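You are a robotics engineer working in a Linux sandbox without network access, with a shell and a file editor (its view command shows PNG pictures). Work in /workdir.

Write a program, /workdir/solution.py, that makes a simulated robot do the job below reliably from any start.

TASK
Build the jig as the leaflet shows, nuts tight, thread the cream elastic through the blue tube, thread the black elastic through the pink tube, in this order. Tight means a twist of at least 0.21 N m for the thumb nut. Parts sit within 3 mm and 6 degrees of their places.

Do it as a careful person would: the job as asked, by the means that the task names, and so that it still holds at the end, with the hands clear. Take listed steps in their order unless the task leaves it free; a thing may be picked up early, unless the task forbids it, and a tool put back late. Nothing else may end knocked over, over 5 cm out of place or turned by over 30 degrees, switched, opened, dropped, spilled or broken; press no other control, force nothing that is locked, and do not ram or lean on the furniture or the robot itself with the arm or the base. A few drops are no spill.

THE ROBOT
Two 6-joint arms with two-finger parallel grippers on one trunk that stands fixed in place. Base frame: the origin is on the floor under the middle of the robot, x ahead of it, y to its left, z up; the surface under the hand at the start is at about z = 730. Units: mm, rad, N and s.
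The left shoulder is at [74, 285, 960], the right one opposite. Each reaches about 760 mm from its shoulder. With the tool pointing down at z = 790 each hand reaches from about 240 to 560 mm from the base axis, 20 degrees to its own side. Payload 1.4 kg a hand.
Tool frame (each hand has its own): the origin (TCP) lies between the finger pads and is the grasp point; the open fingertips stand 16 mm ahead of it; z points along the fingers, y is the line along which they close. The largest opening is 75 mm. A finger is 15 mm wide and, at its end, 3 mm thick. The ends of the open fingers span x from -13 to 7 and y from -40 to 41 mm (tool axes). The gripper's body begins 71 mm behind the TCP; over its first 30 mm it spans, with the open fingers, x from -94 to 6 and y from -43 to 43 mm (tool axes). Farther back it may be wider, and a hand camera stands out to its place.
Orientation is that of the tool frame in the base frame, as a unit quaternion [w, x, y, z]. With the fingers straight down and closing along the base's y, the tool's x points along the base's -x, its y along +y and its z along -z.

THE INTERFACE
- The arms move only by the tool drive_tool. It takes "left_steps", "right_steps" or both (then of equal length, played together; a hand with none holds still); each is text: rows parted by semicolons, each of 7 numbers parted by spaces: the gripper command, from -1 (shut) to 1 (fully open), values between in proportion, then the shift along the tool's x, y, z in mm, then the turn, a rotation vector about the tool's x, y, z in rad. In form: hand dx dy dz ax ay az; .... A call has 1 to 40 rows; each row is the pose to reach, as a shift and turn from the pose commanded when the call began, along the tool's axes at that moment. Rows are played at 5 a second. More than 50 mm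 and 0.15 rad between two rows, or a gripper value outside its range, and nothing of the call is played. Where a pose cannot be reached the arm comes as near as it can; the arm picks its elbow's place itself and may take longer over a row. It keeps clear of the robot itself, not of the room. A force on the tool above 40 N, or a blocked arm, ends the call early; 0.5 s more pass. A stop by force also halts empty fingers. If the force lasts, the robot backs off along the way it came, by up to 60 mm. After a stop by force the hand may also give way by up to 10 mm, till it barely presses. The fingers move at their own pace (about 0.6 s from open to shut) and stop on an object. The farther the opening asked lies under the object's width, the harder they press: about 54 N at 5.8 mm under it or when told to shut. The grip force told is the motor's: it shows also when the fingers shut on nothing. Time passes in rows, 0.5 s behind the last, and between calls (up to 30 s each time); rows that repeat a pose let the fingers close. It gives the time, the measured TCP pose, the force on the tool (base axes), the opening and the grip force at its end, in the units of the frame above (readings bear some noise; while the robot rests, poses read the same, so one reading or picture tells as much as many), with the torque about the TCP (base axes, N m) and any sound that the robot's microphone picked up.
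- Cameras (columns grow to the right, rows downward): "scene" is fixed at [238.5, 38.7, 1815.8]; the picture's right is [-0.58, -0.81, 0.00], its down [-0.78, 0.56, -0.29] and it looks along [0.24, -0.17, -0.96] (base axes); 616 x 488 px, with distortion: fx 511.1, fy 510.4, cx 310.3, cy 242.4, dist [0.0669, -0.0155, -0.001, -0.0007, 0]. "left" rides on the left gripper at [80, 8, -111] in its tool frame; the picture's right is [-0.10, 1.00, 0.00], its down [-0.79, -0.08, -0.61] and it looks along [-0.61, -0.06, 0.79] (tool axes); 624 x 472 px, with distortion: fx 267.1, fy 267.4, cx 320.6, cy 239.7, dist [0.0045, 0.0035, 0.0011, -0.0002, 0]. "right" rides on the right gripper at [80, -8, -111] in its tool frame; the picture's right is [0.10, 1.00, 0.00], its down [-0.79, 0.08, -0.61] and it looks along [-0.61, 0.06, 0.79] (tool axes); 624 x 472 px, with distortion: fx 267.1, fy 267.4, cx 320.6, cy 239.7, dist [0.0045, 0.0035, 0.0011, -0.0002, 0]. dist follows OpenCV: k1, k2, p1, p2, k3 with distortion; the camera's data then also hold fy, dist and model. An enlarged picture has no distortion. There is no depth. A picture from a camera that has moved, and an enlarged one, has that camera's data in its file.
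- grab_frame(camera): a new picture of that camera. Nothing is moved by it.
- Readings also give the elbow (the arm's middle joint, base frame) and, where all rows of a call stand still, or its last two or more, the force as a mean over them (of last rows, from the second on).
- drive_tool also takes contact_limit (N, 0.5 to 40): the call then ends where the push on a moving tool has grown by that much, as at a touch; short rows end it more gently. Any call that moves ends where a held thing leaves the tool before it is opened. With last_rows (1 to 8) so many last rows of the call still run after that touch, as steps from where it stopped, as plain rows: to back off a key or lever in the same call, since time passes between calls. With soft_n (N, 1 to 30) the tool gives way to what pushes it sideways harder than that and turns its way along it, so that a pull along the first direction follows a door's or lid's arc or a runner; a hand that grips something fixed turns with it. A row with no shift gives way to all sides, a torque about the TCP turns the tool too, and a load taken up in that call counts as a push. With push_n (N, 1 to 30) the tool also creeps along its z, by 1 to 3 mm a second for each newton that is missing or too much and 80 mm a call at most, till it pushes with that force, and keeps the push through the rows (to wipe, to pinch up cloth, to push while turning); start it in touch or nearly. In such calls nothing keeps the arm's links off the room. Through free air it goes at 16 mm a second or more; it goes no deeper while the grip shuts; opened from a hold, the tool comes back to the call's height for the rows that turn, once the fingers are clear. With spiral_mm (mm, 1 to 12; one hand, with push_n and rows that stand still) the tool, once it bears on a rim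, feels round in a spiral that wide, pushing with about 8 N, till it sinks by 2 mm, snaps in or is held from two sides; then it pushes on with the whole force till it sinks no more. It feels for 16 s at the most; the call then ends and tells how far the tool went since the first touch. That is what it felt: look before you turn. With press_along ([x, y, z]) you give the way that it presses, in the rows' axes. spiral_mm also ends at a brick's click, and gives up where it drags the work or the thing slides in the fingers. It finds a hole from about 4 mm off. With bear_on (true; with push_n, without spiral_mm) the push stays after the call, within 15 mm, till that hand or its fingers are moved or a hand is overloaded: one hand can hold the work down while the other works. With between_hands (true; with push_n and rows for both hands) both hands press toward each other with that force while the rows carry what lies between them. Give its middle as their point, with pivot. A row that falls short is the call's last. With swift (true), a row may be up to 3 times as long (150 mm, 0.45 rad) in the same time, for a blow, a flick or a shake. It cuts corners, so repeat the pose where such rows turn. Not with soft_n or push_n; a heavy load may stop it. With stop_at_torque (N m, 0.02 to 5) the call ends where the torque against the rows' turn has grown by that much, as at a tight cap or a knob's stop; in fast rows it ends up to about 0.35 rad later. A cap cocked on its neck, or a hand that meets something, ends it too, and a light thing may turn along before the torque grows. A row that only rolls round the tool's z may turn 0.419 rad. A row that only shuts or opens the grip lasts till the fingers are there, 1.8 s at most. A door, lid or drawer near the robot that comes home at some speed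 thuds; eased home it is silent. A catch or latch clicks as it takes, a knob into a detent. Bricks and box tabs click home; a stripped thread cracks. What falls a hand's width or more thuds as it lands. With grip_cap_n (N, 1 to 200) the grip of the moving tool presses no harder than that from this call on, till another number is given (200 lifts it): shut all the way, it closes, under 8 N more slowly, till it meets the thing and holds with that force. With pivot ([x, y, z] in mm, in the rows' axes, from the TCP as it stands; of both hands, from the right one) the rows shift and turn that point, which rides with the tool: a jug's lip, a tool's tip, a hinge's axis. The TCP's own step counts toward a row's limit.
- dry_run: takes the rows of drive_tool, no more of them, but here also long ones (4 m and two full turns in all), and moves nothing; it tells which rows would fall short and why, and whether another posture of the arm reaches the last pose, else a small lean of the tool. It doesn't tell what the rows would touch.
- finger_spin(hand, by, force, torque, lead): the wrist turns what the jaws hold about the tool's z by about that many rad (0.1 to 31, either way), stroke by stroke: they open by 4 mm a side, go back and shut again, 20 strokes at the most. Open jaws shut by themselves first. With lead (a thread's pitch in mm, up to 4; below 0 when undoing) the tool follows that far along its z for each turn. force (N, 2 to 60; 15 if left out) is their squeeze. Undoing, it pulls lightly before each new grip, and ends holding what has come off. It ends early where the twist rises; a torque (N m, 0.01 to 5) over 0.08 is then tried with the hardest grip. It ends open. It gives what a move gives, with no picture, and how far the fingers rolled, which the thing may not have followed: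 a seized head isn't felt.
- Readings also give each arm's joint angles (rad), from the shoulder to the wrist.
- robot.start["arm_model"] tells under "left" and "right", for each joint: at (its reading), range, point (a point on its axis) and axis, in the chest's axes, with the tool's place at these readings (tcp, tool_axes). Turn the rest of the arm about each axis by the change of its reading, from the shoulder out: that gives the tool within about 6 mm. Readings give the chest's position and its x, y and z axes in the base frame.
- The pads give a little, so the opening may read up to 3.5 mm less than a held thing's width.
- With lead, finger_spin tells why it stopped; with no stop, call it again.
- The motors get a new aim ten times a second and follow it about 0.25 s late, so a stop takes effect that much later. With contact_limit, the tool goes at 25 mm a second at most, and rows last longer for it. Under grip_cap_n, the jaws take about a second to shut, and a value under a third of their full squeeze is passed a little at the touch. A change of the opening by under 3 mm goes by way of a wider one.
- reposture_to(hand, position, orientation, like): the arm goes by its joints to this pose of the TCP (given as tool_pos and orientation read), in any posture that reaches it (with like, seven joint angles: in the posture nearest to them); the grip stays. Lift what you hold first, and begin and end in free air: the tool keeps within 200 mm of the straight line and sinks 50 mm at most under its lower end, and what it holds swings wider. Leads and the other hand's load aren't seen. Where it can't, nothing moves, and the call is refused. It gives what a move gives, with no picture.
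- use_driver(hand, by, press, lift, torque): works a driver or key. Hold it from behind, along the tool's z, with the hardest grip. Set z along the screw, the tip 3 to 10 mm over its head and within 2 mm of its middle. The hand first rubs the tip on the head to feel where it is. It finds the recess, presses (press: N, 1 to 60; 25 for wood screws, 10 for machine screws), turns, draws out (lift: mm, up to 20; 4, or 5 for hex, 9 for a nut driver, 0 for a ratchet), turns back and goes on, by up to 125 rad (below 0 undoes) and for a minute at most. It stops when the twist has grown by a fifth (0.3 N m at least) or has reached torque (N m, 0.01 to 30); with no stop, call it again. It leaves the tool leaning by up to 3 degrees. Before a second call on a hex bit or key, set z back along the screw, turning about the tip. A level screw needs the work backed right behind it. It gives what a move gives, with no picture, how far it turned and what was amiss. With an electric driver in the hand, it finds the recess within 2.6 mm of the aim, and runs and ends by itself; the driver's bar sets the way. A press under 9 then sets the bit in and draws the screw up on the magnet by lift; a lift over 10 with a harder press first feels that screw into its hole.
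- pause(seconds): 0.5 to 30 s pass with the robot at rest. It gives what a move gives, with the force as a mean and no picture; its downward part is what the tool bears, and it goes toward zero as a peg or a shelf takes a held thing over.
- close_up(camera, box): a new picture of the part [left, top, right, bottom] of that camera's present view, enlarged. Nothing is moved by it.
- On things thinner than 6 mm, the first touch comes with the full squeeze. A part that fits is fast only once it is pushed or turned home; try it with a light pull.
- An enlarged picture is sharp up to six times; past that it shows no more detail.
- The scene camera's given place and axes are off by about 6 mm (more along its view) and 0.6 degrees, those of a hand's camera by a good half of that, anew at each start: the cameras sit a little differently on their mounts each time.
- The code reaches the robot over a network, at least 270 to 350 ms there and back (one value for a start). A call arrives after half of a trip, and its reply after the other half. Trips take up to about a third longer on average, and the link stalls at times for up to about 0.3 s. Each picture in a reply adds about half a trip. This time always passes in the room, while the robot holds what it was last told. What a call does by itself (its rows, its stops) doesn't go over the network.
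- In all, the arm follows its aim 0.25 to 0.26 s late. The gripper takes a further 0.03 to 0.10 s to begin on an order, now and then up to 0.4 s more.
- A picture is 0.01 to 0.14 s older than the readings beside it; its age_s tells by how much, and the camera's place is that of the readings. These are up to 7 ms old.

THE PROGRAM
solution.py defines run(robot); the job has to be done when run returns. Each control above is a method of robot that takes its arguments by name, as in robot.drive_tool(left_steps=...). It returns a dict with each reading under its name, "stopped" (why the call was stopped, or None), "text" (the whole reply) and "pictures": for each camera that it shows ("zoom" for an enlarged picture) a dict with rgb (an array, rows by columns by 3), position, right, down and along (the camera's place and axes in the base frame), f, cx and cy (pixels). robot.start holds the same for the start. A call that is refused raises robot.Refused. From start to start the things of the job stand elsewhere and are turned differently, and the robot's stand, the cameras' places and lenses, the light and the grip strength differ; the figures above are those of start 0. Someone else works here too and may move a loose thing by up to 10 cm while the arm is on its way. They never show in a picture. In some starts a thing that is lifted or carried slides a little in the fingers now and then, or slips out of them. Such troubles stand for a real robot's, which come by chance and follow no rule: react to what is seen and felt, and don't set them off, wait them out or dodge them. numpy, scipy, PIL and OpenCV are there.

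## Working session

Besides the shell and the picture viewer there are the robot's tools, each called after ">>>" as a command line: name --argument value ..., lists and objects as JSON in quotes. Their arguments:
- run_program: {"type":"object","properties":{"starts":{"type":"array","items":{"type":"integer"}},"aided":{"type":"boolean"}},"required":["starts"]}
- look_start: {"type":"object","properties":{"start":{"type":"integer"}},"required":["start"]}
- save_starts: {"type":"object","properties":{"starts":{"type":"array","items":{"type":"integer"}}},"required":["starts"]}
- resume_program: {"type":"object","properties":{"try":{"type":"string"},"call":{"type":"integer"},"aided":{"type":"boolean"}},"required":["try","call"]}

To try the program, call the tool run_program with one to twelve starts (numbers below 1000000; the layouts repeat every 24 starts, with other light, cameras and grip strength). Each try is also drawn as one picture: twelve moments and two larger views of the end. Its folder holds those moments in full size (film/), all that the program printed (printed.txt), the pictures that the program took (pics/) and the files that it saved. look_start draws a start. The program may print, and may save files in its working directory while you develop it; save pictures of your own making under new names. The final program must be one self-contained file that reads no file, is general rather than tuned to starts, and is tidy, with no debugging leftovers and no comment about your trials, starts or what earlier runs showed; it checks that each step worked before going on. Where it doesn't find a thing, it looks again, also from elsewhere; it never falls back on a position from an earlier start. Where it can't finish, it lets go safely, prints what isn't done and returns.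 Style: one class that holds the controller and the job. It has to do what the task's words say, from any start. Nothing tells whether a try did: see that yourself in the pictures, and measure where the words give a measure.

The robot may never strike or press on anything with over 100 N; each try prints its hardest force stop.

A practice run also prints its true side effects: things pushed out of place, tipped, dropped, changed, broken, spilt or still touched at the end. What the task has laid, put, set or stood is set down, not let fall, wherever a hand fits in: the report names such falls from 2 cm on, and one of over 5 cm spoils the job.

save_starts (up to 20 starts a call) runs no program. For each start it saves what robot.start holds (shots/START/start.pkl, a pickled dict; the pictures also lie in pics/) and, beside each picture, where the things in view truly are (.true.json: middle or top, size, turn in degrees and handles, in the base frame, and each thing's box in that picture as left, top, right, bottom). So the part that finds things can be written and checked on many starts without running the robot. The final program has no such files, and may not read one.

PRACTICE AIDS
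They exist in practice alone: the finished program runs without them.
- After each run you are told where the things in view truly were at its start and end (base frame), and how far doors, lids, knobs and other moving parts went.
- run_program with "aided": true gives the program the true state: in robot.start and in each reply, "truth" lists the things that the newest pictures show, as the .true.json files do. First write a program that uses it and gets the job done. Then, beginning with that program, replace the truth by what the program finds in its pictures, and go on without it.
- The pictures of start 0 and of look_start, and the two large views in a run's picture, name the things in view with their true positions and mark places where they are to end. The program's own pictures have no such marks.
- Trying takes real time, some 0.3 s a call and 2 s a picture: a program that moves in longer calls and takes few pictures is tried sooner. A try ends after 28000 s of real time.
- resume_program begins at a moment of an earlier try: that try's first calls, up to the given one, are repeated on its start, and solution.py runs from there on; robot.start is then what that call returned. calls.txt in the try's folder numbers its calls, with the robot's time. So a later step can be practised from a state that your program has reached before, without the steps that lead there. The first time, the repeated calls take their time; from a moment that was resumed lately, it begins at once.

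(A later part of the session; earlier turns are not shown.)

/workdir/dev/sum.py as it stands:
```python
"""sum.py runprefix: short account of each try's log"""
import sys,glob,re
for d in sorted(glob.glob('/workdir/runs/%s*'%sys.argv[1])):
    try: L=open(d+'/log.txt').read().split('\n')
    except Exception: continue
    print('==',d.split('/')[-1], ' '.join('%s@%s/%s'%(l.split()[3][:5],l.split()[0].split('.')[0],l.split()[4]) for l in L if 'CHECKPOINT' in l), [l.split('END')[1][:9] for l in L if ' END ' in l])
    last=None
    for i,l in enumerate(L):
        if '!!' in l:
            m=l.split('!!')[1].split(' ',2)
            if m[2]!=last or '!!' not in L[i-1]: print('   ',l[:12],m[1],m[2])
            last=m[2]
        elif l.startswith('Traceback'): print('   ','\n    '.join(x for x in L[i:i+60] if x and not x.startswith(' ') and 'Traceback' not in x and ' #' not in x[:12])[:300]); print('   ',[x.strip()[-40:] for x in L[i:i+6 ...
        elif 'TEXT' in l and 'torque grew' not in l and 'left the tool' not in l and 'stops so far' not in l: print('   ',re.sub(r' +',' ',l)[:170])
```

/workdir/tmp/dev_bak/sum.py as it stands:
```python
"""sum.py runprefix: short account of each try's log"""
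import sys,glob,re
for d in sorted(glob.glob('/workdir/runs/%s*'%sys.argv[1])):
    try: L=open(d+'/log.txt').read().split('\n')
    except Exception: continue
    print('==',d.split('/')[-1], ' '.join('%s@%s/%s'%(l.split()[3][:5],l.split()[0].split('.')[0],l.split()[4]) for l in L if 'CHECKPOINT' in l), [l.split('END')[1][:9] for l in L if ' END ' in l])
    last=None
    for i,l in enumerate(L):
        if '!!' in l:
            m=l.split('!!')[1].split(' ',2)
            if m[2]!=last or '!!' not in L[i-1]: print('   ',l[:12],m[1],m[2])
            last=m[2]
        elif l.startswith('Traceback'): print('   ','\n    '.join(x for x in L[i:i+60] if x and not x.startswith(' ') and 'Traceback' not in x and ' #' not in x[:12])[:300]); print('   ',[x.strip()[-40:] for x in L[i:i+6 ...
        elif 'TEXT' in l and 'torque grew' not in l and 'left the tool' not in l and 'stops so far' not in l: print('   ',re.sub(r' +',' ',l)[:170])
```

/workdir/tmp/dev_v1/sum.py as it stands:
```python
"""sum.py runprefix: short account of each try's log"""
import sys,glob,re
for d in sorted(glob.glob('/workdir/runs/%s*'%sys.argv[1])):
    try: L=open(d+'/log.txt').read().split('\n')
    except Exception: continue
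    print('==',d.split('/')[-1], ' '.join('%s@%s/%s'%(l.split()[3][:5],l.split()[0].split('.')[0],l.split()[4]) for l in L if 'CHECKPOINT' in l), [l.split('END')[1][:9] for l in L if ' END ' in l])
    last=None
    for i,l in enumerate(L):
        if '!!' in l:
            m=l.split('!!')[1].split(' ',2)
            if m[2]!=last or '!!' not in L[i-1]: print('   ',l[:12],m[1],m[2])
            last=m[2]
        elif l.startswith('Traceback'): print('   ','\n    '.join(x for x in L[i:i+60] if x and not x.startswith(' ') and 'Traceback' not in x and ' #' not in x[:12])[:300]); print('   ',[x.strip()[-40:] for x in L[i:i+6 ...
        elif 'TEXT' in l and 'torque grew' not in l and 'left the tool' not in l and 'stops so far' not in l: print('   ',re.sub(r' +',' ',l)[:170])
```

>>> run_program --starts '[108,109,110,111,112,113,114,115,116,117,118,119]' --aided true

```text
start 108: the program ran to its end; ended at 1443 s after 620 calls; force stops 0; side effects: none; picture: runs/040_start108/film.png
truly, at the start (base frame, mm): jig base middle [573.0, -130.0, 782.0], turned -79.0 degrees; bunched blue tube middle [355.0, -310.0, 754.0], turned -33.0 degrees; guide pipe middle [492.0, -274.0, 774.0], turned -64.0 degrees; clamp bar middle [569.0, -602.0, 736.0], turned -153.0 degrees; bunched pink tube middle [430.0, -162.0, 754.0], turned 43.0 degrees; guide pipe middle [592.0, -364.0, 774.0], turned 19.0 degrees; clamp bar middle [423.0, -599.0, 736.0], turned 116.0 degrees; thumb nut middle [640.0, -416.0, 738.0], turned -45.0 degrees; thumb nut middle [678.0, -258.0, 738.0], turned 148.0 degrees; cream elastic middle [421.0, 263.0, 732.0]; blue tube top [355.0, -310.0, 754.0], turned -33.0 degrees; black elastic middle [627.0, 242.0, 732.0]; pink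 tube top [430.0, -162.0, 754.0], turned 43.0 degrees; bodkin middle [413.0, 124.0, 732.0], turned -84.0 degrees; bodkin middle [587.0, 109.0, 732.0], turned -97.0 degrees
truly, at the end (base frame, mm): jig base middle [430.0, -120.0, 782.0], turned 94.0 degrees; bunched blue tube middle [475.0, -116.0, 787.0], turned 4.0 degrees; guide pipe middle [475.0, -115.0, 787.0], turned 4.0 degrees; clamp bar middle [433.0, -154.0, 805.0], turned -85.0 degrees; bunched pink tube middle [385.0, -121.0, 787.0], turned 4.0 degrees; guide pipe middle [385.0, -122.0, 787.0], turned 4.0 degrees; clamp bar middle [428.0, -86.0, 805.0], turned -86.0 degrees; thumb nut middle [427.0, -85.0, 819.0], turned -180.0 degrees; thumb nut middle [432.0, -154.0, 819.0], turned -99.0 degrees; cream elastic middle [478.0, -112.0, 764.0]; blue tube top [475.0, -116.0, 787.0], turned 4.0 degrees; black elastic middle [390.0, -117.0, 764.0]; pink tube top [385.0, -121.0, 787.0], turned 4.0 degrees; bodkin middle [403.0, -293.0, 743.0], turned -86.0 degrees; bodkin middle [494.0, -290.0, 743.0], turned -85.0 degrees

start 109: the program ran to its end; ended at 1323 s after 577 calls; force stops 0; side effects: none; picture: runs/040_start109/film.png
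truly, at the start (base frame, mm): jig base middle [474.0, -227.0, 782.0], turned 102.0 degrees; bunched blue tube middle [733.0, -291.0, 754.0], turned 136.0 degrees; guide pipe middle [670.0, -451.0, 774.0], turned -175.0 degrees; clamp bar middle [389.0, -402.0, 736.0], turned 175.0 degrees; bunched pink tube middle [464.0, -354.0, 754.0], turned -137.0 degrees; guide pipe middle [293.0, -398.0, 774.0], turned 30.0 degrees; clamp bar middle [547.0, -402.0, 736.0], turned 11.0 degrees; thumb nut middle [525.0, -553.0, 738.0], turned -68.0 degrees; thumb nut middle [417.0, -540.0, 738.0], turned -31.0 degrees; cream elastic middle [392.0, 204.0, 733.0]; black elastic middle [387.0, 247.0, 690.0]; pink tube top [464.0, -354.0, 754.0], turned -137.0 degrees; bodkin middle [361.0, 75.0, 732.0], turned -105.0 degrees; bodkin middle [451.0, 113.0, 739.0], turned -57.0 degrees
truly, at the end (base frame, mm): jig base middle [390.0, -214.0, 782.0], turned 97.0 degrees; bunched blue tube middle [435.0, -207.0, 788.0], turned 7.0 degrees; guide pipe middle [346.0, -218.0, 787.0], turned -173.0 degrees; clamp bar middle [386.0, -180.0, 805.0], turned -83.0 degrees; bunched pink tube middle [345.0, -218.0, 787.0], turned -173.0 degrees; guide pipe middle [435.0, -207.0, 787.0], turned 7.0 degrees; clamp bar middle [394.0, -248.0, 805.0], turned 97.0 degrees; thumb nut middle [394.0, -248.0, 819.0], turned 64.0 degrees; thumb nut middle [386.0, -180.0, 819.0], turned 173.0 degrees; cream elastic middle [437.0, -203.0, 763.0]; blue tube top [435.0, -207.0, 788.0], turned 7.0 degrees; black elastic middle [350.0, -214.0, 763.0]; pink tube top [345.0, -218.0, 787.0], turned -173.0 degrees; bodkin middle [368.0, -389.0, 740.0], turned -83.0 degrees; bodkin middle [456.0, -379.0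, 742.0], turned -83.0 degrees

start 110: the program ran to its end; ended at 1240 s after 519 calls; force stops 0; side effects: none; picture: runs/040_start110/film.png
truly, at the start (base frame, mm): jig base middle [587.0, -184.0, 782.0], turned -93.0 degrees; bunched blue tube middle [395.0, -78.0, 754.0], turned -107.0 degrees; guide pipe middle [575.0, -389.0, 774.0], turned 38.0 degrees; clamp bar middle [440.0, -369.0, 736.0], turned 155.0 degrees; bunched pink tube middle [688.0, -472.0, 754.0], turned 56.0 degrees; guide pipe middle [709.0, -269.0, 774.0], turned -101.0 degrees; clamp bar middle [437.0, -541.0, 736.0], turned -107.0 degrees; thumb nut middle [369.0, -172.0, 738.0], turned 139.0 degrees; thumb nut middle [352.0, -343.0, 738.0], turned 37.0 degrees; cream elastic middle [508.0, 280.0, 731.0]; blue tube top [395.0, -78.0, 754.0], turned -107.0 degrees; black elastic middle [521.0, 228.0, 735.0]; pink tube top [688.0, -472.0, 754.0], turned 56.0 degrees; bodkin middle [433.0, 162.0, 732.0], turned -110.0 degrees; bodkin middle [567.0, 118.0, 732.0], turned -65.0 degrees
truly, at the end (base frame, mm): jig base middle [399.0, -208.0, 782.0], turned -82.0 degrees; bunched blue tube middle [355.0, -216.0, 788.0], turned -172.0 degrees; guide pipe middle [355.0, -216.0, 787.0], turned 8.0 degrees; clamp bar middle [404.0, -242.0, 805.0], turned -81.0 degrees; bunched pink tube middle [444.0, -203.0, 788.0], turned 8.0 degrees; guide pipe middle [444.0, -202.0, 787.0], turned 8.0 degrees; clamp bar middle [395.0, -174.0, 805.0], turned -81.0 degrees; thumb nut middle [394.0, -174.0, 819.0], turned -45.0 degrees; thumb nut middle [404.0, -242.0, 819.0], turned -133.0 degrees; cream elastic middle [359.0, -210.0, 763.0]; blue tube top [355.0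, -216.0, 788.0], turned -172.0 degrees; black elastic middle [447.0, -196.0, 763.0]; pink tube top [444.0, -203.0, 788.0], turned 8.0 degrees; bodkin middle [381.0, -384.0, 741.0], turned -82.0 degrees; bodkin middle [472.0, -371.0, 744.0], turned -82.0 degrees

start 111: the program ran to its end; ended at 1215 s after 614 calls; force stops 0; side effects: none; picture: runs/040_start111/film.png
truly, at the start (base frame, mm): jig base middle [493.0, 392.0, 782.0], turned -24.0 degrees; bunched blue tube middle [521.0, 223.0, 754.0], turned -97.0 degrees; guide pipe middle [679.0, 132.0, 774.0], turned -159.0 degrees; clamp bar middle [771.0, 339.0, 736.0], turned -151.0 degrees; bunched pink tube middle [435.0, 153.0, 754.0], turned -162.0 degrees; guide pipe middle [513.0, -20.0, 774.0], turned 16.0 degrees; clamp bar middle [590.0, 137.0, 736.0], turned -52.0 degrees; thumb nut middle [352.0, 325.0, 738.0], turned -25.0 degrees; thumb nut middle [658.0, -15.0, 738.0], turned -92.0 degrees; blue tube top [521.0, 223.0, 754.0], turned -97.0 degrees; black elastic middle [176.0, 556.0, 732.0]; pink tube top [435.0, 153.0, 754.0], turned -162.0 degrees; kettle switch middle [308.0, -503.0, 898.0], turned to 0.0 degrees (shut 0.0, open 14.0); kettle middle [394.0, -554.0, 974.0], turned -135.0 degrees; kettle base middle [416.0, -532.0, 871.0], turned -135.0 degrees; bodkin middle [186.0, 428.0, 743.0], turned -42.0 degrees
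truly, at the end (base frame, mm): jig base middle [420.0, 281.0, 782.0], turned -64.0 degrees; bunched blue tube middle [380.0, 259.0, 788.0], turned 26.0 degrees; guide pipe middle [461.0, 300.0, 788.0], turned -154.0 degrees; clamp bar middle [779.0, 340.0, 736.0], turned -152.0 degrees; bunched pink tube middle [461.0, 298.0, 788.0], turned 26.0 degrees; guide pipe middle [380.0, 260.0, 788.0], turned -154.0 degrees; clamp bar middle [434.0, 248.0, 806.0], turned -64.0 degrees; thumb nut middle [425.0, 99.0, 738.0], turned 67.0 degrees; thumb nut middle [658.0, -15.0, 738.0], turned -92.0 degrees; blue tube top [380.0, 259.0, 788.0], turned 26.0 degrees; black elastic middle [176.0, 556.0, 732.0]; pink tube top [461.0, 298.0, 788.0], turned 26.0 degrees; bodkin middle [186.0, 428.0, 743.0], turned -42.0 degrees; bodkin middle [255.0, 510.0, 732.0], turned -13.0 degrees; kettle middle [394.0, -554.0, 974.0], turned -135.0 degrees; kettle base middle [416.0, -532.0, 871.0], turned -135.0 degrees
truly, parts that move: kettle switch turns from 0 (shut) to 14 (open) degrees: 0 at the start, 0 to 0 on the way, 0 at the end

start 112: the program ran to its end; ended at 1332 s after 569 calls; force stops 0; side effects: none; picture: runs/040_start112/film.png
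truly, at the start (base frame, mm): jig base middle [517.0, -145.0, 782.0], turned 81.0 degrees; bunched blue tube middle [370.0, -202.0, 754.0], turned -12.0 degrees; guide pipe middle [662.0, -467.0, 774.0], turned 4.0 degrees; clamp bar middle [521.0, -430.0, 736.0], turned -83.0 degrees; bunched pink tube middle [386.0, -398.0, 754.0], turned -26.0 degrees; guide pipe middle [672.0, -375.0, 774.0], turned -177.0 degrees; clamp bar middle [746.0, -324.0, 736.0], turned 8.0 degrees; thumb nut middle [671.0, -274.0, 738.0], turned 176.0 degrees; thumb nut middle [435.0, -324.0, 738.0], turned -32.0 degrees; cream elastic middle [490.0, 204.0, 736.0]; blue tube top [370.0, -202.0, 754.0], turned -12.0 degrees; black elastic middle [514.0, 229.0, 735.0]; pink tube top [386.0, -398.0, 754.0], turned -26.0 degrees; bodkin middle [452.0, 80.0, 744.0], turned -93.0 degrees; bodkin middle [525.0, 160.0, 740.0], turned -73.0 degrees
truly, at the end (base frame, mm): jig base middle [438.0, -167.0, 782.0], turned 86.0 degrees; bunched blue tube middle [482.0, -169.0, 788.0], turned 176.0 degrees; guide pipe middle [393.0, -163.0, 787.0], turned -4.0 degrees; clamp bar middle [440.0, -133.0, 805.0], turned -94.0 degrees; bunched pink tube middle [392.0, -162.0, 788.0], turned -4.0 degrees; guide pipe middle [483.0, -169.0, 787.0], turned 176.0 degrees; clamp bar middle [435.0, -201.0, 805.0], turned 86.0 degrees; thumb nut middle [435.0, -202.0, 819.0], turned -88.0 degrees; thumb nut middle [440.0, -133.0, 819.0], turned 129.0 degrees; cream elastic middle [486.0, -166.0, 764.0]; blue tube top [482.0, -169.0, 788.0], turned 176.0 degrees; black elastic middle [393.0, -156.0, 764.0]; pink tube top [392.0, -162.0, 788.0], turned -4.0 degrees; bodkin middle [381.0, -332.0, 743.0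], turned -95.0 degrees; bodkin middle [473.0, -343.0, 742.0], turned -94.0 degrees

start 113: the program ran to its end; ended at 796 s after 444 calls; force stops 0; side effects: none; picture: runs/040_start113/film.png
truly, at the start (base frame, mm): jig base middle [554.0, -179.0, 782.0], turned 72.0 degrees; bunched blue tube middle [311.0, -397.0, 754.0], turned -144.0 degrees; guide pipe middle [498.0, -468.0, 774.0], turned 85.0 degrees; clamp bar middle [534.0, -392.0, 736.0], turned -103.0 degrees; bunched pink tube middle [403.0, -195.0, 754.0], turned 129.0 degrees; guide pipe middle [481.0, -545.0, 774.0], turned -130.0 degrees; clamp bar middle [494.0, -623.0, 736.0], turned -59.0 degrees; thumb nut middle [429.0, -400.0, 738.0], turned -43.0 degrees; thumb nut middle [546.0, -307.0, 738.0], turned -86.0 degrees; cream elastic middle [406.0, 293.0, 726.0]; blue tube top [311.0, -397.0, 754.0], turned -144.0 degrees; black elastic middle [628.0, 241.0, 732.0]; pink tube top [403.0, -195.0, 754.0], turned 129.0 degrees; bodkin middle [427.0, 159.0, 740.0], turned -73.0 degrees; bodkin middle [582.0, 110.0, 732.0], turned -100.0 degrees
truly, at the end (base frame, mm): jig base middle [417.0, -164.0, 782.0], turned 95.0 degrees; bunched blue tube middle [462.0, -162.0, 788.0], turned -175.0 degrees; guide pipe middle [462.0, -160.0, 788.0], turned 5.0 degrees; clamp bar middle [413.0, -130.0, 806.0], turned -85.0 degrees; bunched pink tube middle [372.0, -167.0, 788.0], turned -175.0 degrees; guide pipe middle [372.0, -168.0, 788.0], turned -175.0 degrees; clamp bar middle [494.0, -623.0, 736.0], turned -59.0 degrees; thumb nut middle [439.0, -396.0, 738.0], turned 119.0 degrees; thumb nut middle [409.0, -529.0, 738.0], turned 166.0 degrees; cream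 elastic middle [406.0, 293.0, 726.0]; blue tube top [462.0, -162.0, 788.0], turned -175.0 degrees; black elastic middle [628.0, 241.0, 732.0]; pink tube top [372.0, -167.0, 788.0], turned -175.0 degrees; bodkin middle [427.0, 159.0, 740.0], turned -73.0 degrees

start 114: the program ran to its end; ended at 1317 s after 596 calls; force stops 0; side effects: none; picture: runs/040_start114/film.png
truly, at the start (base frame, mm): jig base middle [554.0, -183.0, 782.0], turned -134.0 degrees; bunched blue tube middle [332.0, -557.0, 754.0], turned -31.0 degrees; guide pipe middle [522.0, -543.0, 774.0], turned -159.0 degrees; clamp bar middle [361.0, -129.0, 736.0], turned -55.0 degrees; bunched pink tube middle [413.0, -473.0, 754.0], turned 160.0 degrees; guide pipe middle [387.0, -398.0, 774.0], turned -140.0 degrees; clamp bar middle [671.0, -389.0, 736.0], turned 12.0 degrees; thumb nut middle [422.0, -632.0, 738.0], turned -127.0 degrees; thumb nut middle [421.0, -347.0, 738.0], turned -170.0 degrees; cream elastic middle [449.0, 241.0, 727.0]; blue tube top [332.0, -557.0, 754.0], turned -31.0 degrees; black elastic middle [445.0, 203.0, 732.0]; pink tube top [413.0, -473.0, 754.0], turned 160.0 degrees; bodkin middle [395.0, 115.0, 739.0], turned -105.0 degrees; bodkin middle [462.0, 77.0, 742.0], turned -74.0 degrees
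truly, at the end (base frame, mm): jig base middle [364.0, -192.0, 782.0], turned -77.0 degrees; bunched blue tube middle [320.0, -204.0, 788.0], turned -167.0 degrees; guide pipe middle [409.0, -183.0, 787.0], turned -167.0 degrees; clamp bar middle [371.0, -225.0, 805.0], turned -76.0 degrees; bunched pink tube middle [408.0, -183.0, 788.0], turned 13.0 degrees; guide pipe middle [321.0, -204.0, 787.0], turned -167.0 degrees; clamp bar middle [356.0, -159.0, 805.0], turned 104.0 degrees; thumb nut middle [357.0, -158.0, 819.0], turned 23.0 degrees; thumb nut middle [372.0, -225.0, 819.0], turned -2.0 degrees; cream elastic middle [325.0, -199.0, 763.0]; blue tube top [320.0, -204.0, 788.0], turned -167.0 degrees; black elastic middle [407.0, -177.0, 764.0]; pink tube top [408.0, -183.0, 788.0], turned 13.0 degrees; bodkin middle [365.0, -370.0, 741.0], turned -77.0 degrees; bodkin middle [452.0, -350.0, 744.0], turned -77.0 degrees

start 115: the program ran to its end; ended at 1293 s after 546 calls; force stops 0; side effects: none; picture: runs/040_start115/film.png
truly, at the start (base frame, mm): jig base middle [497.0, -210.0, 782.0], turned -172.0 degrees; bunched blue tube middle [501.0, -361.0, 754.0], turned 149.0 degrees; guide pipe middle [623.0, -326.0, 774.0], turned 110.0 degrees; clamp bar middle [443.0, -502.0, 736.0], turned -68.0 degrees; bunched pink tube middle [287.0, -447.0, 754.0], turned 122.0 degrees; guide pipe middle [337.0, -336.0, 774.0], turned 109.0 degrees; clamp bar middle [713.0, -462.0, 736.0], turned 83.0 degrees; thumb nut middle [426.0, -420.0, 738.0], turned -115.0 degrees; thumb nut middle [499.0, -625.0, 738.0], turned 28.0 degrees; cream elastic middle [392.0, 204.0, 732.0]; blue tube top [501.0, -361.0, 754.0], turned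 149.0 degrees; black elastic middle [531.0, 120.0, 732.0]; pink tube top [287.0, -447.0, 754.0], turned 122.0 degrees; bodkin middle [356.0, 69.0, 732.0], turned -95.0 degrees; bodkin middle [523.0, -19.0, 732.0], turned -84.0 degrees
truly, at the end (base frame, mm): jig base middle [400.0, -198.0, 782.0], turned 113.0 degrees; bunched blue tube middle [440.0, -179.0, 788.0], turned -157.0 degrees; guide pipe middle [358.0, -215.0, 787.0], turned 23.0 degrees; clamp bar middle [385.0, -167.0, 805.0], turned -67.0 degrees; bunched pink tube middle [358.0, -214.0, 788.0], turned -157.0 degrees; guide pipe middle [440.0, -179.0, 787.0], turned -157.0 degrees; clamp bar middle [412.0, -230.0, 805.0], turned 114.0 degrees; thumb nut middle [386.0, -166.0, 819.0], turned 57.0 degrees; thumb nut middle [413.0, -230.0, 819.0], turned -87.0 degrees; cream elastic middle [443.0, -178.0, 762.0]; blue tube top [440.0, -179.0, 788.0], turned -157.0 degrees; black elastic middle [360.0, -209.0, 763.0]; pink tube top [358.0, -214.0, 788.0], turned -157.0 degrees; bodkin middle [428.0, -372.0, 742.0], turned -67.0 degrees; bodkin middle [511.0, -336.0, 732.0], turned -67.0 degrees

start 116: the program ran to its end; ended at 1310 s after 565 calls; force stops 0; side effects: none; picture: runs/040_start116/film.png
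truly, at the start (base frame, mm): jig base middle [570.0, -112.0, 782.0], turned 104.0 degrees; bunched blue tube middle [374.0, -147.0, 754.0], turned -109.0 degrees; guide pipe middle [616.0, -415.0, 774.0], turned 28.0 degrees; clamp bar middle [411.0, -442.0, 736.0], turned -88.0 degrees; bunched pink tube middle [565.0, -351.0, 754.0], turned 64.0 degrees; guide pipe middle [550.0, -578.0, 774.0], turned -163.0 degrees; clamp bar middle [660.0, -268.0, 736.0], turned -144.0 degrees; thumb nut middle [443.0, -305.0, 738.0], turned 131.0 degrees; thumb nut middle [422.0, -240.0, 738.0], turned 57.0 degrees; cream elastic middle [451.0, 215.0, 732.0]; blue tube top [374.0, -147.0, 754.0], turned -109.0 degrees; black elastic middle [613.0, 246.0, 732.0]; pink tube top [565.0, -351.0, 754.0], turned 64.0 degrees; bodkin middle [419.0, 80.0, 734.0], turned -92.0 degrees; bodkin middle [559.0, 118.0, 732.0], turned -103.0 degrees
truly, at the end (base frame, mm): jig base middle [436.0, -134.0, 782.0], turned 93.0 degrees; bunched blue tube middle [480.0, -131.0, 787.0], turned 3.0 degrees; guide pipe middle [391.0, -136.0, 787.0], turned 3.0 degrees; clamp bar middle [433.0, -100.0, 805.0], turned -87.0 degrees; bunched pink tube middle [390.0, -135.0, 788.0], turned 3.0 degrees; guide pipe middle [481.0, -133.0, 787.0], turned -177.0 degrees; clamp bar middle [437.0, -169.0, 805.0], turned -87.0 degrees; thumb nut middle [437.0, -169.0, 819.0], turned -56.0 degrees; thumb nut middle [434.0, -100.0, 819.0], turned -44.0 degrees; cream elastic middle [484.0, -130.0, 764.0]; blue tube top [480.0, -131.0, 787.0], turned 3.0 degrees; black elastic middle [395.0, -127.0, 764.0]; pink tube top [390.0, -135.0, 788.0], turned 3.0 degrees; bodkin middle [400.0, -306.0, 745.0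], turned -87.0 degrees; bodkin middle [488.0, -307.0, 741.0], turned -87.0 degrees

start 117: the program ran to its end; ended at 1318 s after 583 calls; force stops 0; side effects: none; picture: runs/040_start117/film.png
truly, at the start (base frame, mm): jig base middle [627.0, -135.0, 782.0], turned 177.0 degrees; bunched blue tube middle [569.0, -351.0, 754.0], turned 75.0 degrees; guide pipe middle [631.0, -538.0, 774.0], turned -178.0 degrees; clamp bar middle [566.0, -450.0, 736.0], turned -85.0 degrees; bunched pink tube middle [374.0, -194.0, 754.0], turned -23.0 degrees; guide pipe middle [637.0, -324.0, 774.0], turned 20.0 degrees; clamp bar middle [448.0, -497.0, 736.0], turned 153.0 degrees; thumb nut middle [508.0, -255.0, 738.0], turned -162.0 degrees; thumb nut middle [550.0, -594.0, 738.0], turned -71.0 degrees; cream elastic middle [437.0, 147.0, 733.0]; blue tube top [569.0, -351.0, 754.0], turned 75.0 degrees; black elastic middle [455.0, 197.0, 732.0]; pink tube top [374.0, -194.0, 754.0], turned -23.0 degrees; bodkin middle [429.0, 9.0, 744.0], turned -84.0 degrees; bodkin middle [503.0, 71.0, 743.0], turned -62.0 degrees; kettle switch middle [-137.0, -673.0, 898.0], turned to 0.0 degrees (shut 0.0, open 14.0)
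truly, at the end (base frame, mm): jig base middle [414.0, -172.0, 782.0], turned 96.0 degrees; bunched blue tube middle [458.0, -165.0, 788.0], turned 6.0 degrees; guide pipe middle [369.0, -176.0, 787.0], turned -174.0 degrees; clamp bar middle [418.0, -206.0, 805.0], turned -83.0 degrees; bunched pink tube middle [369.0, -175.0, 787.0], turned -174.0 degrees; guide pipe middle [458.0, -165.0, 787.0], turned 6.0 degrees; clamp bar middle [410.0, -138.0, 805.0], turned -83.0 degrees; thumb nut middle [410.0, -137.0, 819.0], turned 35.0 degrees; thumb nut middle [418.0, -206.0, 819.0], turned 173.0 degrees; cream elastic middle [460.0, -163.0, 763.0]; blue tube top [458.0, -165.0, 788.0], turned 6.0 degrees; black elastic middle [374.0, -172.0, 763.0]; pink tube top [369.0, -175.0, 787.0], turned -174.0 degrees; bodkin middle [391.0, -347.0, 743.0], turned -84.0 degrees; bodkin middle [479.0, -338.0, 739.0], turned -84.0 degrees
truly, parts that move: kettle switch turns from 0 (shut) to 14 (open) degrees: 0 at the start, 0 to 0 on the way, 0 at the end

start 118: the program ran to its end; ended at 1310 s after 560 calls; force stops 0; side effects: none; picture: runs/040_start118/film.png
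truly, at the start (base frame, mm): jig base middle [534.0, -188.0, 782.0], turned -143.0 degrees; bunched blue tube middle [766.0, -324.0, 754.0], turned -170.0 degrees; guide pipe middle [496.0, -514.0, 774.0], turned -53.0 degrees; clamp bar middle [305.0, -184.0, 736.0], turned 56.0 degrees; bunched pink tube middle [314.0, -348.0, 754.0], turned -76.0 degrees; guide pipe middle [425.0, -469.0, 774.0], turned -81.0 degrees; clamp bar middle [398.0, -232.0, 736.0], turned -8.0 degrees; thumb nut middle [562.0, -443.0, 738.0], turned -108.0 degrees; thumb nut middle [370.0, -526.0, 738.0], turned -154.0 degrees; cream elastic middle [437.0, 235.0, 730.0]; blue tube top [766.0, -324.0, 754.0], turned -170.0 degrees; black elastic middle [612.0, 169.0, 732.0]; pink tube top [314.0, -348.0, 754.0], turned -76.0 degrees; bodkin middle [389.0, 105.0, 740.0], turned -105.0 degrees; bodkin middle [534.0, 55.0, 732.0], turned -115.0 degrees
truly, at the end (base frame, mm): jig base middle [452.0, -144.0, 782.0], turned 98.0 degrees; bunched blue tube middle [496.0, -137.0, 788.0], turned 8.0 degrees; guide pipe middle [407.0, -149.0, 787.0], turned 8.0 degrees; clamp bar middle [456.0, -178.0, 805.0], turned 99.0 degrees; bunched pink tube middle [407.0, -149.0, 788.0], turned -172.0 degrees; guide pipe middle [496.0, -136.0, 787.0], turned -172.0 degrees; clamp bar middle [446.0, -111.0, 805.0], turned 98.0 degrees; thumb nut middle [457.0, -178.0, 819.0], turned 22.0 degrees; thumb nut middle [447.0, -110.0, 819.0], turned -5.0 degrees; cream elastic middle [499.0, -133.0, 763.0]; blue tube top [496.0, -137.0, 788.0], turned 8.0 degrees; black elastic middle [413.0, -142.0, 764.0]; pink tube top [407.0, -149.0, 788.0], turned -172.0 degrees; bodkin middle [434.0, -317.0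, 744.0], turned -81.0 degrees; bodkin middle [523.0, -301.0, 732.0], turned -81.0 degrees

start 119: the program ran to its end; ended at 1243 s after 533 calls; force stops 0; side effects: none; picture: runs/040_start119/film.png
truly, at the start (base frame, mm): jig base middle [434.0, -223.0, 782.0], turned 92.0 degrees; bunched blue tube middle [336.0, -492.0, 754.0], turned -141.0 degrees; guide pipe middle [525.0, -374.0, 774.0], turned 106.0 degrees; clamp bar middle [667.0, -437.0, 736.0], turned 139.0 degrees; bunched pink tube middle [585.0, -579.0, 754.0], turned 119.0 degrees; guide pipe middle [472.0, -565.0, 774.0], turned 108.0 degrees; clamp bar middle [421.0, -556.0, 736.0], turned 175.0 degrees; thumb nut middle [375.0, -328.0, 738.0], turned -41.0 degrees; thumb nut middle [353.0, -419.0, 738.0], turned 123.0 degrees; cream elastic middle [399.0, 235.0, 730.0]; blue tube top [336.0, -492.0, 754.0], turned -141.0 degrees; black elastic middle [514.0, 167.0, 732.0]; pink tube top [585.0, -579.0, 754.0], turned 119.0 degrees; bodkin middle [383.0, 98.0, 741.0], turned -88.0 degrees; bodkin middle [532.0, 30.0, 732.0], turned -73.0 degrees; kettle switch middle [-187.0, -673.0, 898.0], turned to 0.0 degrees (shut 0.0, open 14.0)
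truly, at the end (base frame, mm): jig base middle [391.0, -208.0, 782.0], turned 96.0 degrees; bunched blue tube middle [436.0, -202.0, 788.0], turned -174.0 degrees; guide pipe middle [435.0, -203.0, 787.0], turned 6.0 degrees; clamp bar middle [394.0, -243.0, 805.0], turned 96.0 degrees; bunched pink tube middle [346.0, -212.0, 788.0], turned 6.0 degrees; guide pipe middle [346.0, -212.0, 787.0], turned -174.0 degrees; clamp bar middle [386.0, -175.0, 805.0], turned -84.0 degrees; thumb nut middle [387.0, -174.0, 819.0], turned 165.0 degrees; thumb nut middle [394.0, -243.0, 819.0], turned -76.0 degrees; cream elastic middle [439.0, -198.0, 764.0]; blue tube top [436.0, -202.0, 788.0], turned -174.0 degrees; black elastic middle [350.0, -207.0, 764.0]; pink tube top [346.0, -212.0, 788.0], turned 6.0 degrees; bodkin middle [370.0, -383.0, 743.0], turned -84.0 degrees; bodkin middle [462.0, -375.0, 745.0], turned -84.0 degrees
truly, parts that move: kettle switch turns from 0 (shut) to 14 (open) degrees: 0 at the start, 0 to 0 on the way, 0 at the end; kettle lid turns from 0 (shut) to 82 (open) degrees: -0 at the start, -0 to -0 on the way, -0 at the end
```

```bash
cd /workdir; python3 dev/sum.py 040 | cut -c1-220 | awk '!(s[$0]++)' | head -120
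```

```text
== 040_start108 surve@53/24 set_b@155/56 lay_t@190/72 lay_t@222/89 lay_t@225/91 lay_t@264/111 slide@321/145 lay_t@324/147 slide@373/175 fit_b@456/217 fit_b@540/264 fit_b@543/266 screw@841/371 fit_b@844/373 fit_b@886/394 
     259.8 #108  travel the guide pipe slipped out of the fingers
     408.8 #191  travel the clamp bar slipped out of the fingers
     879.3 #391  line the thumb nut slipped out of the fingers
== 040_start109 surve@55/24 set_b@87/40 lay_t@236/117 lay_t@274/135 lay_t@276/137 slide@334/170 lay_t@337/172 slide@392/203 fit_b@433/227 fit_b@472/247 fit_b@475/249 screw@770/351 fit_b@773/353 screw@1038/441 threa@1208/
     107.3 #49   travel the blue tube slipped out of the fingers
     190.9 #96   lay_tube the blue tube didn't go into its trough
== 040_start110 surve@55/24 set_b@107/45 lay_t@143/63 lay_t@182/82 lay_t@185/84 slide@241/114 lay_t@244/116 slide@305/149 fit_b@342/167 fit_b@378/187 fit_b@381/189 screw@649/276 fit_b@652/278 screw@955/383 threa@1119/461
== 040_start111 surve@52/24 set_b@266/106 lay_t@308/126 lay_t@348/144 lay_t@350/146 slide@407/176 lay_t@410/178 slide@464/208 fit_b@532/245 [' cpu 113 ']
     631.9 #280  take no clamp bar could be taken up
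     735.6 #325  close_on the thumb nut slipped out of the fingers
     854.7 #398  take no clamp bar could be taken up
     973.3 #469  take no clamp bar could be taken up
    1089.7 #540  take no clamp bar could be taken up
    1206.9 #611  take no clamp bar could be taken up
== 040_start112 surve@55/24 set_b@108/46 lay_t@143/63 lay_t@174/79 lay_t@176/81 slide@230/112 lay_t@233/114 slide@288/145 fit_b@330/169 fit_b@453/231 fit_b@456/233 screw@739/328 fit_b@741/330 screw@1053/439 threa@1216/51
== 040_start113 surve@53/24 set_b@110/47 lay_t@161/74 lay_t@197/93 lay_t@199/95 slide@250/124 lay_t@253/126 slide@307/157 fit_b@367/190 [' cpu 51 b']
     453.9 #238  line the thumb nut slipped out of the fingers
     487.6 #258  close_on the thumb nut slipped out of the fingers
     541.4 #290  line the thumb nut slipped out of the fingers
     663.6 #363  take no clamp bar could be taken up
     778.6 #433  take no clamp bar could be taken up
     791.0 #441  travel the thumb nut slipped out of the fingers
== 040_start114 surve@50/24 set_b@123/52 lay_t@155/68 lay_t@190/85 lay_t@194/87 slide@245/116 lay_t@248/118 slide@308/153 fit_b@357/183 fit_b@415/215 fit_b@418/217 screw@681/308 fit_b@684/310 screw@1042/464 threa@1211/54
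== 040_start115 surve@53/24 set_b@107/42 lay_t@143/58 lay_t@195/84 lay_t@197/86 slide@251/117 lay_t@254/119 slide@313/153 fit_b@350/173 fit_b@445/228 fit_b@449/230 screw@724/323 fit_b@726/325 screw@1016/423 threa@1175/49
== 040_start116 surve@55/24 set_b@107/47 lay_t@155/71 lay_t@192/90 lay_t@194/92 slide@305/157 lay_t@308/159 slide@356/187 fit_b@400/212 fit_b@461/244 fit_b@464/246 screw@756/343 fit_b@759/345 screw@1028/434 threa@1191/50
     291.8 #148  slide_pipe the guide pipe couldn't be pushed home
== 040_start117 surve@53/24 set_b@153/65 lay_t@198/88 lay_t@233/108 lay_t@235/110 slide@289/141 lay_t@292/143 slide@343/173 fit_b@395/204 fit_b@446/234 fit_b@448/236 screw@721/329 fit_b@725/331 screw@1037/446 threa@1198/
== 040_start118 surve@55/24 set_b@132/49 lay_t@186/78 lay_t@231/104 lay_t@233/106 slide@289/138 lay_t@292/140 slide@346/171 fit_b@398/196 fit_b@437/219 fit_b@441/221 screw@721/317 fit_b@723/319 screw@1023/427 threa@1188/
== 040_start119 surve@62/28 set_b@93/46 lay_t@129/64 lay_t@181/89 lay_t@184/91 slide@241/123 lay_t@244/125 slide@297/155 fit_b@334/175 fit_b@390/208 fit_b@394/210 screw@673/302 fit_b@675/304 screw@947/397 threa@1127/478 
```

```bash
cd /workdir; awk '$1>365 && $1<670' runs/040_start113/log.txt | grep -v "   look \|viewpoint\|   line \|grasps\|travel" | cut -c1-190 | head -150
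```

```text
 367.6 #190       base_in v51 0.05 -> [ 1.1  0.8  1.3  0.1 -0.2  0. ] fit(0.93 n139 c0.33 [418.7 -161.9 731.4|z 0.00 -0.00 1.00]) cpu 0.1
 367.6 #190       seen_at v51 [418.9 -162.1 731.3|z 0.00 -0.00 1.00] bar@417,-129 [34.5 0.0 76.5|z 0.00 0.00 -1.00]
 367.6 #190        seen_at [np.float64(1.0), np.float64(0.73), np.float64(0.15), np.float64(0.25), np.float64(0.17), np.float64(0.2), np.float64(0.19), np.float64(0.17), np.float64(0.22), np
 367.6 #190       seen_at -> [34.7 0.7 75.8|z 0.01 0.00 -1.00]
 367.6 #190      inspect -> [34.7 0.7 75.8|z 0.01 0.00 -1.00]
 367.6 #190     expect -> [34.7 0.7 75.8|z 0.01 0.00 -1.00]
 367.6 #190   CHECKPOINT fit_bar 190 MB 209
 367.6 #190   fit_bar -34.50
 367.6 #190    take bar
 367.6 #190     pick right bar@835,-156 True
 367.6 #190     pick -> False
 367.6 #190     shift bar@835,-156
 367.6 #190      pick right bar@835,-156 False
 367.6 #190      pick -> False
 367.6 #190      rake right bar@835,-156
 367.6 #190      rake -> False
 367.6 #190      pick right nut@550,-306 False
 371.5 #191       sight right nut@550,-306 False
 371.5 #192        nut 0.73 turned over 0.30
 371.5 #192       sight -> True
 371.5 #192       close_on right nut@550,-306 [549.8 -306.0 748.7|z -0.00 0.00 -1.00]
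 376.1 #194        settle right [549.8 -306.0 748.7|z -0.00 0.00 -1.00] off [ 0.4  0.5 -0.2] 0.5deg F [ 0.2 -0.2  1.2] w 54.00 -> 0.77
 377.7 #195        fingers right 0 -> 28.40
 379.4 #196       close_on -> True
 379.4 #196      pick -> True
 379.4 #196      put_down right
 379.4 #196       free_spot right nut@550,-306 [549.8 -306.0 738.1|z 0.00 -0.00 1.00]
 379.4 #196       free_spot -> [408.4 -527.4 738.1|z -0.00 -0.00 1.00]
 379.4 #196       touch_down right [408.4 -527.4 738.1|z -0.00 -0.00 1.00]
 386.2 #198       let_go right 52.40 [ 0.  0. 60.]
 387.6 #199        fingers right 52.40 -> 52.40
 389.3 #200     pick right bar@835,-156 True
 389.3 #200     pick -> False
 389.3 #200     shift bar@835,-156
 389.3 #200      pick right bar@835,-156 False
 389.3 #200      pick -> False
 389.3 #200      rake right bar@835,-156
 389.3 #200      rake -> False
 389.3 #200      pick right nut@432,-399 False
 391.8 #201       sight right nut@432,-399 False
 391.8 #202        nut 0.65 turned over 0.35
 391.8 #202       sight -> True
 391.8 #202       close_on right nut@433,-401 [433.4 -400.5 748.8|z 0.00 0.00 -1.00]
 397.8 #205        settle right [433.4 -400.5 748.8|z 0.00 0.00 -1.00] off [-0.8 -0.3 -1.4] 0.7deg F [0.1 0.6 1. ] w 54.10 -> 1.56
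 399.4 #206        fingers right 0 -> 28.50
 401.1 #207       close_on -> True
 401.1 #207      pick -> True
 401.1 #207      put_down right
 401.1 #207       free_spot right nut@433,-401 [433.4 -400.5 738.2|z 0.00 -0.00 1.00]
 401.1 #207       free_spot -> [437.5 -392.2 738.2|z 0.00 -0.00 1.00]
 401.1 #207       touch_down right [437.5 -392.2 738.2|z 0.00 -0.00 1.00]
 405.2 #209       let_go right 52.50 [ 0.  0. 60.]
 406.7 #210        fingers right 52.50 -> 52.60
 408.1 #211     pick right bar@835,-156 True
 408.1 #211     pick -> False
 408.1 #211     shift bar@835,-156
 408.1 #211      pick right bar@835,-156 False
 408.1 #211      pick -> False
 408.1 #211      rake right bar@835,-156
 408.1 #211      rake -> False
 408.1 #211      pick right nut@436,-393 False
 410.1 #212       sight right nut@436,-393 False
 410.1 #213        nut 0.70 turned over 0.28
 410.1 #213       sight -> True
 410.1 #213       close_on right nut@434,-393 [434.3 -393.2 748.7|z 0.00 0.00 -1.00]
 414.6 #215        settle right [434.3 -393.2 748.7|z 0.00 0.00 -1.00] off [ 1.2 -0.6 -0.1] 0.3deg F [-2.7  0.4  1.2] w 54.30 -> 1.29
 416.5 #216        fingers right 0 -> 28.40
 418.2 #217       close_on -> True
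 418.2 #217      pick -> True
 418.2 #217      put_down right
 418.2 #217       free_spot right nut@434,-393 [434.3 -393.2 738.3|z 0.00 -0.00 1.00]
 418.2 #217       free_spot -> [437.5 -392.2 738.3|z 0.00 -0.00 1.00]
 418.2 #217       touch_down right [437.5 -392.2 738.3|z 0.00 -0.00 1.00]
 422.0 #219       let_go right 52.40 [ 0.  0. 60.]
 423.5 #220        fingers right 52.40 -> 52.10
 425.1 #221     pick right bar@835,-156 True
 425.1 #221     pick -> False
 425.1 #221     shift bar@835,-156
 425.1 #221      pick right bar@835,-156 False
 425.1 #221      pick -> False
 425.1 #221      rake right bar@835,-156
 425.1 #221      rake -> False
 425.1 #221      pick right nut@437,-392 False
 427.0 #222       sight right nut@437,-392 False
 427.0 #223        nut 0.66 turned over 0.24
 427.0 #223       sight -> True
 427.0 #223       close_on right nut@436,-392 [436.5 -392.3 748.7|z 0.00 0.00 -1.00]
 432.9 #226        settle right [436.5 -392.3 748.7|z 0.00 0.00 -1.00] off [ 1.5 -0.6  1.5] 0.3deg F [-3.   0.6  0.6] w 54.40 -> 2.20
 434.4 #227        fingers right 0 -> 28.50
 435.8 #228       close_on -> True
 435.8 #228      pick -> True
 435.8 #228      put_down right
 435.8 #228       free_spot right nut@436,-392 [436.5 -392.3 738.6|z 0.00 -0.00 1.00]
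 435.8 #228       free_spot -> [437.5 -392.2 738.6|z 0.00 -0.00 1.00]
 435.8 #228       touch_down right [437.5 -392.2 738.6|z 0.00 -0.00 1.00]
 439.6 #230       let_go right 52.50 [ 0.  0. 60.]
 441.1 #231        fingers right 52.50 -> 52.40
 442.6 #232     pick right bar@835,-156 True
 442.6 #232     pick -> False
 442.6 #232     shift bar@835,-156
 442.6 #232      pick right bar@835,-156 False
 442.6 #232      pick -> False
 442.6 #232      rake right bar@835,-156
 442.6 #232      rake -> False
 442.6 #232      pick right nut@437,-392 False
 445.0 #233       sight right nut@437,-392 False
 445.0 #234        nut 0.73 turned over 0.25
 445.0 #234       sight -> True
 445.0 #234       close_on right nut@436,-393 [435.8 -392.7 748.8|z 0.00 0.00 -1.00]
 449.4 #236        settle right [435.8 -392.7 748.8|z 0.00 0.00 -1.00] off [-1.1 -0.1  0.1] 0.3deg F [ 0.5 -0.3  0.3] w 53.90 -> 1.10
 451.4 #237        fingers right 0 -> 28.80
 453.9 #238           TEXT drive_tool stopped in row 4 (right hand): the held thing left the tool; the commanded pose is now the measured one
 453.9 #238        !! line the thumb nut slipped out of the fingers
 453.9 #238       !! close_on the thumb nut slipped out of the fingers
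 453.9 #238      !! pick the thumb nut slipped out of the fingers
 453.9 #238     !! shift the thumb nut slipped out of the fingers
 453.9 #238    !! take the thumb nut slipped out of the fingers
 453.9 #238   !! fit_bar the thumb nut slipped out of the fingers
 453.9 #238   free_hand right
 455.6 #239   free_hand left
 455.6 #239   fit_bar -34.50
 455.6 #239    take bar
 455.6 #239     pick right bar@835,-156 True
 455.6 #239     pick -> False
 455.6 #239     shift bar@835,-156
 455.6 #239      pick right bar@835,-156 False
 455.6 #239      pick -> False
 455.6 #239      rake right bar@835,-156
 455.6 #239      rake -> False
 455.6 #239      pick right nut@438,-392 False
 457.4 #240       sight right nut@438,-392 False
 457.4 #241        nut 0.30 turned over 0.49
 457.4 #241       sight -> False
 457.4 #241       search right nut@438,-392
 463.6 #244       sight right nut@439,-395 False
 463.6 #245        nut 0.70 turned over 0.43
 463.6 #245       sight -> True
 463.6 #245       close_on right nut@439,-395 [439.2 -395.3 748.7|z 0.00 -0.00 -1.00]
 466.6 #246        settle right [439.2 -395.3 748.7|z 0.00 -0.00 -1.00] off [ 0.3 -0.3  0.7] 0.2deg F [0.4 0.3 1.1] w 54.50 -> 0.78
 468.2 #247        fingers right 0 -> 29.00
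 469.9 #248       close_on -> True
 469.9 #248      pick -> True
 469.9 #248      put_down right
 469.9 #248       free_spot right nut@439,-395 [439.2 -395.3 738.1|z -0.00 0.00 1.00]
 469.9 #248       free_spot -> [437.5 -392.2 738.1|z -0.00 0.00 1.00]
 469.9 #248       touch_down right [437.5 -392.2 738.1|z -0.00 0.00 1.00]
 475.2 #250       let_go right 53.00 [ 0.  0. 60.]
 476.6 #251        fingers right 53.00 -> 52.80
 478.1 #252     pick right bar@835,-156 True
 478.1 #252     pick -> False
```

```bash
cd /workdir; awk '$1>530 && $1<640' runs/040_start111/log.txt | grep -v "viewpoint\|grasps" | cut -c1-190 | head -90
```

```text
 532.2 #244        travel left [449.3 217.6 907.2|z 0.16 0.53 -0.83] off [-3.3 -5.1  0. ] 1.1deg F [-2.7  2.   0. ] w 23.10 -> None cpu 0.0
 532.2 #245       look left v61 zoom 2.6 cpu 0.0
 532.2 #245       base_in v61 0.05 -> [-0.4 -0.9  0.2 -0.2  0.1  0.1] fit(0.79 n184 c0.39 [425.2 279.1 730.3|z 0.00 0.00 1.00]) cpu 0.1
 532.2 #245       seen_at v61 [425.2 279.0 730.2|z 0.00 0.00 1.00] bar@441,248 [34.5 0.0 76.5|z 0.00 0.00 -1.00]
 532.2 #245        seen_at [np.float64(0.94), np.float64(0.4), np.float64(0.54), np.float64(0.52), np.float64(0.25), np.float64(0.28), np.float64(0.24), np.float64(0.22), np.float64(0.23), n
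 532.2 #245       seen_at -> [35.2 -0.8 75.3|z -0.01 -0.00 -1.00]
 532.2 #245      inspect -> [35.2 -0.8 75.3|z -0.01 -0.00 -1.00]
 532.2 #245     expect -> [35.2 -0.8 75.3|z -0.01 -0.00 -1.00]
 532.2 #245   CHECKPOINT fit_bar 245 MB 209
 532.2 #245   fit_bar -34.50
 532.2 #245    take bar
 532.2 #245     pick left bar@777,341 True
 532.2 #245     pick -> False
 532.2 #245     shift bar@777,341
 532.2 #245      pick left bar@777,341 False
 532.2 #245      pick -> False
 532.2 #245      rake left bar@777,341
 536.9 #246       travel left [766.9 340.7 790.7|z 0.84 0.05 -0.54] off [ 1.8 10.2  7.9] 0.9deg F [1.  0.2 0.4] w 0.00 -> None cpu 0.1
 542.1 #248       line left [693.0 336.4 800.7|z 0.84 0.05 -0.54] off [ 1.2 -0.9  2.4] 1.5deg F [-0.8 -0.3 -0.5] w 0.00 -> True
 542.1 #248      rake -> True
 542.1 #248      search left bar@717,338
 546.3 #249        travel left [647.7 328.2 910.1|z 0.39 0.15 -0.91] off [ 3.1 -2.4  1.9] 0.4deg F [-4.8 -0.5 -0.2] w 0.00 -> None cpu 0.1
 546.3 #250       look left v62 zoom 1.0 cpu 0.0
 546.3 #250     pick left bar@781,339 True
 546.3 #250     pick -> False
 546.3 #250     shift bar@781,339
 546.3 #250      pick left bar@781,339 False
 546.3 #250      pick -> False
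 546.3 #250      rake left bar@781,339
 551.3 #251       travel left [757.8 362.8 790.4|z 0.84 0.04 -0.54] off [0.6 1.4 1.9] 0.4deg F [-1.  -0.2  1.5] w 0.00 -> None cpu 0.1
 556.4 #253       line left [683.9 358.8 800.4|z 0.84 0.04 -0.54] off [7.9 4.6 4.4] 2.2deg F [ 0.1  0.1 -0.3] w 0.00 -> True
 556.4 #253      rake -> True
 556.4 #253      search left bar@721,335
 560.5 #254        travel left [646.8 336.4 908.1|z 0.41 -0.11 -0.91] off [ 3.  -3.3  2.1] 0.5deg F [-2.6  1.2 -0.8] w 0.00 -> None cpu 0.1
 560.5 #255       look left v63 zoom 1.0 cpu 0.0
 560.5 #255     pick left bar@782,335 True
 560.5 #255     pick -> False
 560.5 #255     shift bar@782,335
 560.5 #255      pick left bar@782,335 False
 560.5 #255      pick -> False
 560.5 #255      rake left bar@782,335
 565.8 #256       travel left [759.6 359.2 790.7|z 0.84 0.04 -0.54] off [-1.1  0.4  2.3] 0.3deg F [ 0.3 -0.3  2.4] w 0.00 -> None cpu 0.1
 570.9 #258       line left [685.7 355.6 800.7|z 0.84 0.04 -0.54] off [ 4.6 -1.1  2.4] 2.1deg F [-0.4 -0.5  0.1] w 0.00 -> True
 570.9 #258      rake -> True
 570.9 #258      search left bar@722,332
 575.0 #259        travel left [647.9 333.1 908.1|z 0.41 -0.11 -0.91] off [ 0.4 -2.   1.7] 0.3deg F [-1.3  0.5  0.6] w 0.00 -> None cpu 0.1
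 575.0 #260       look left v64 zoom 1.0 cpu 0.0
 575.0 #260     pick left bar@783,335 True
 575.0 #260     pick -> False
 575.0 #260     shift bar@783,335
 575.0 #260      pick left bar@783,335 False
 575.0 #260      pick -> False
 575.0 #260      rake left bar@783,335
 580.1 #261       travel left [760.0 359.1 790.8|z 0.84 0.04 -0.54] off [-0.6  2.6  2.4] 0.7deg F [-1.6 -0.4  0.4] w 0.00 -> None cpu 0.1
 585.2 #263       line left [686.1 355.6 800.8|z 0.84 0.04 -0.54] off [ 6.3  0.4 12.1] 2.7deg F [-0.5 -0.8 -0.4] w 0.00 -> True
 585.2 #263      rake -> True
 585.2 #263      search left bar@723,332
 589.1 #264        travel left [648.4 333.1 908.1|z 0.41 -0.11 -0.91] off [ 2.  -3.1 -0.6] 0.2deg F [-1.5 -0.7  0.4] w 0.00 -> None cpu 0.1
 589.1 #265       look left v65 zoom 1.0 cpu 0.0
 589.1 #265     pick left bar@784,335 True
 589.1 #265     pick -> False
 589.1 #265     shift bar@784,335
 589.1 #265      pick left bar@784,335 False
 589.1 #265      pick -> False
 589.1 #265      rake left bar@784,335
 594.2 #266       travel left [761.1 359.5 790.9|z 0.84 0.04 -0.54] off [-2.5  2.6  2.5] 0.2deg F [0.3 0.8 1.6] w 0.00 -> None cpu 0.1
 599.3 #268       line left [687.2 356.0 800.9|z 0.84 0.04 -0.54] off [ 3.6 -0.4 -0.8] 1.2deg F [ 0.5 -0.1  0.2] w 0.00 -> True
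 599.3 #268      rake -> True
 599.3 #268      search left bar@724,332
 603.3 #269        travel left [649.4 333.4 908.1|z 0.41 -0.11 -0.91] off [3.3 0.1 7.1] 0.6deg F [0.  1.1 0.7] w 0.00 -> None cpu 0.1
 603.3 #270       look left v66 zoom 1.0 cpu 0.0
 603.3 #270     pick left bar@784,335 True
 603.3 #270     pick -> False
 603.3 #270     shift bar@784,335
 603.3 #270      pick left bar@784,335 False
 603.3 #270      pick -> False
 603.3 #270      rake left bar@784,335
 608.5 #271       travel left [761.5 360.0 790.8|z 0.84 0.04 -0.54] off [0. 0. 5.] 0.5deg F [-1.1 -1.9  1.3] w 0.00 -> None cpu 0.1
 613.8 #273       line left [687.6 356.4 800.8|z 0.84 0.04 -0.54] off [7.3 3.2 9.1] 1.8deg F [ 1.   0.  -1.1] w 0.00 -> True
 613.8 #273      rake -> True
 613.8 #273      search left bar@724,332
 617.8 #274        travel left [649.7 333.7 908.1|z 0.41 -0.11 -0.91] off [-1.6 -2.6  1.3] 0.5deg F [-3.7 -0.3 -0.7] w 0.00 -> None cpu 0.1
 617.8 #275       look left v67 zoom 1.0 cpu 0.0
 617.8 #275     pick left bar@785,335 True
 617.8 #275     pick -> False
 617.8 #275     shift bar@785,335
 617.8 #275      pick left bar@785,335 False
 617.8 #275      pick -> False
 617.8 #275      rake left bar@785,335
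 622.8 #276       travel left [762.9 359.7 790.8|z 0.84 0.04 -0.54] off [-2.8 -0.5 -2.9] 1.1deg F [-0.1 -0.3  1.7] w 0.00 -> None cpu 0.1
```

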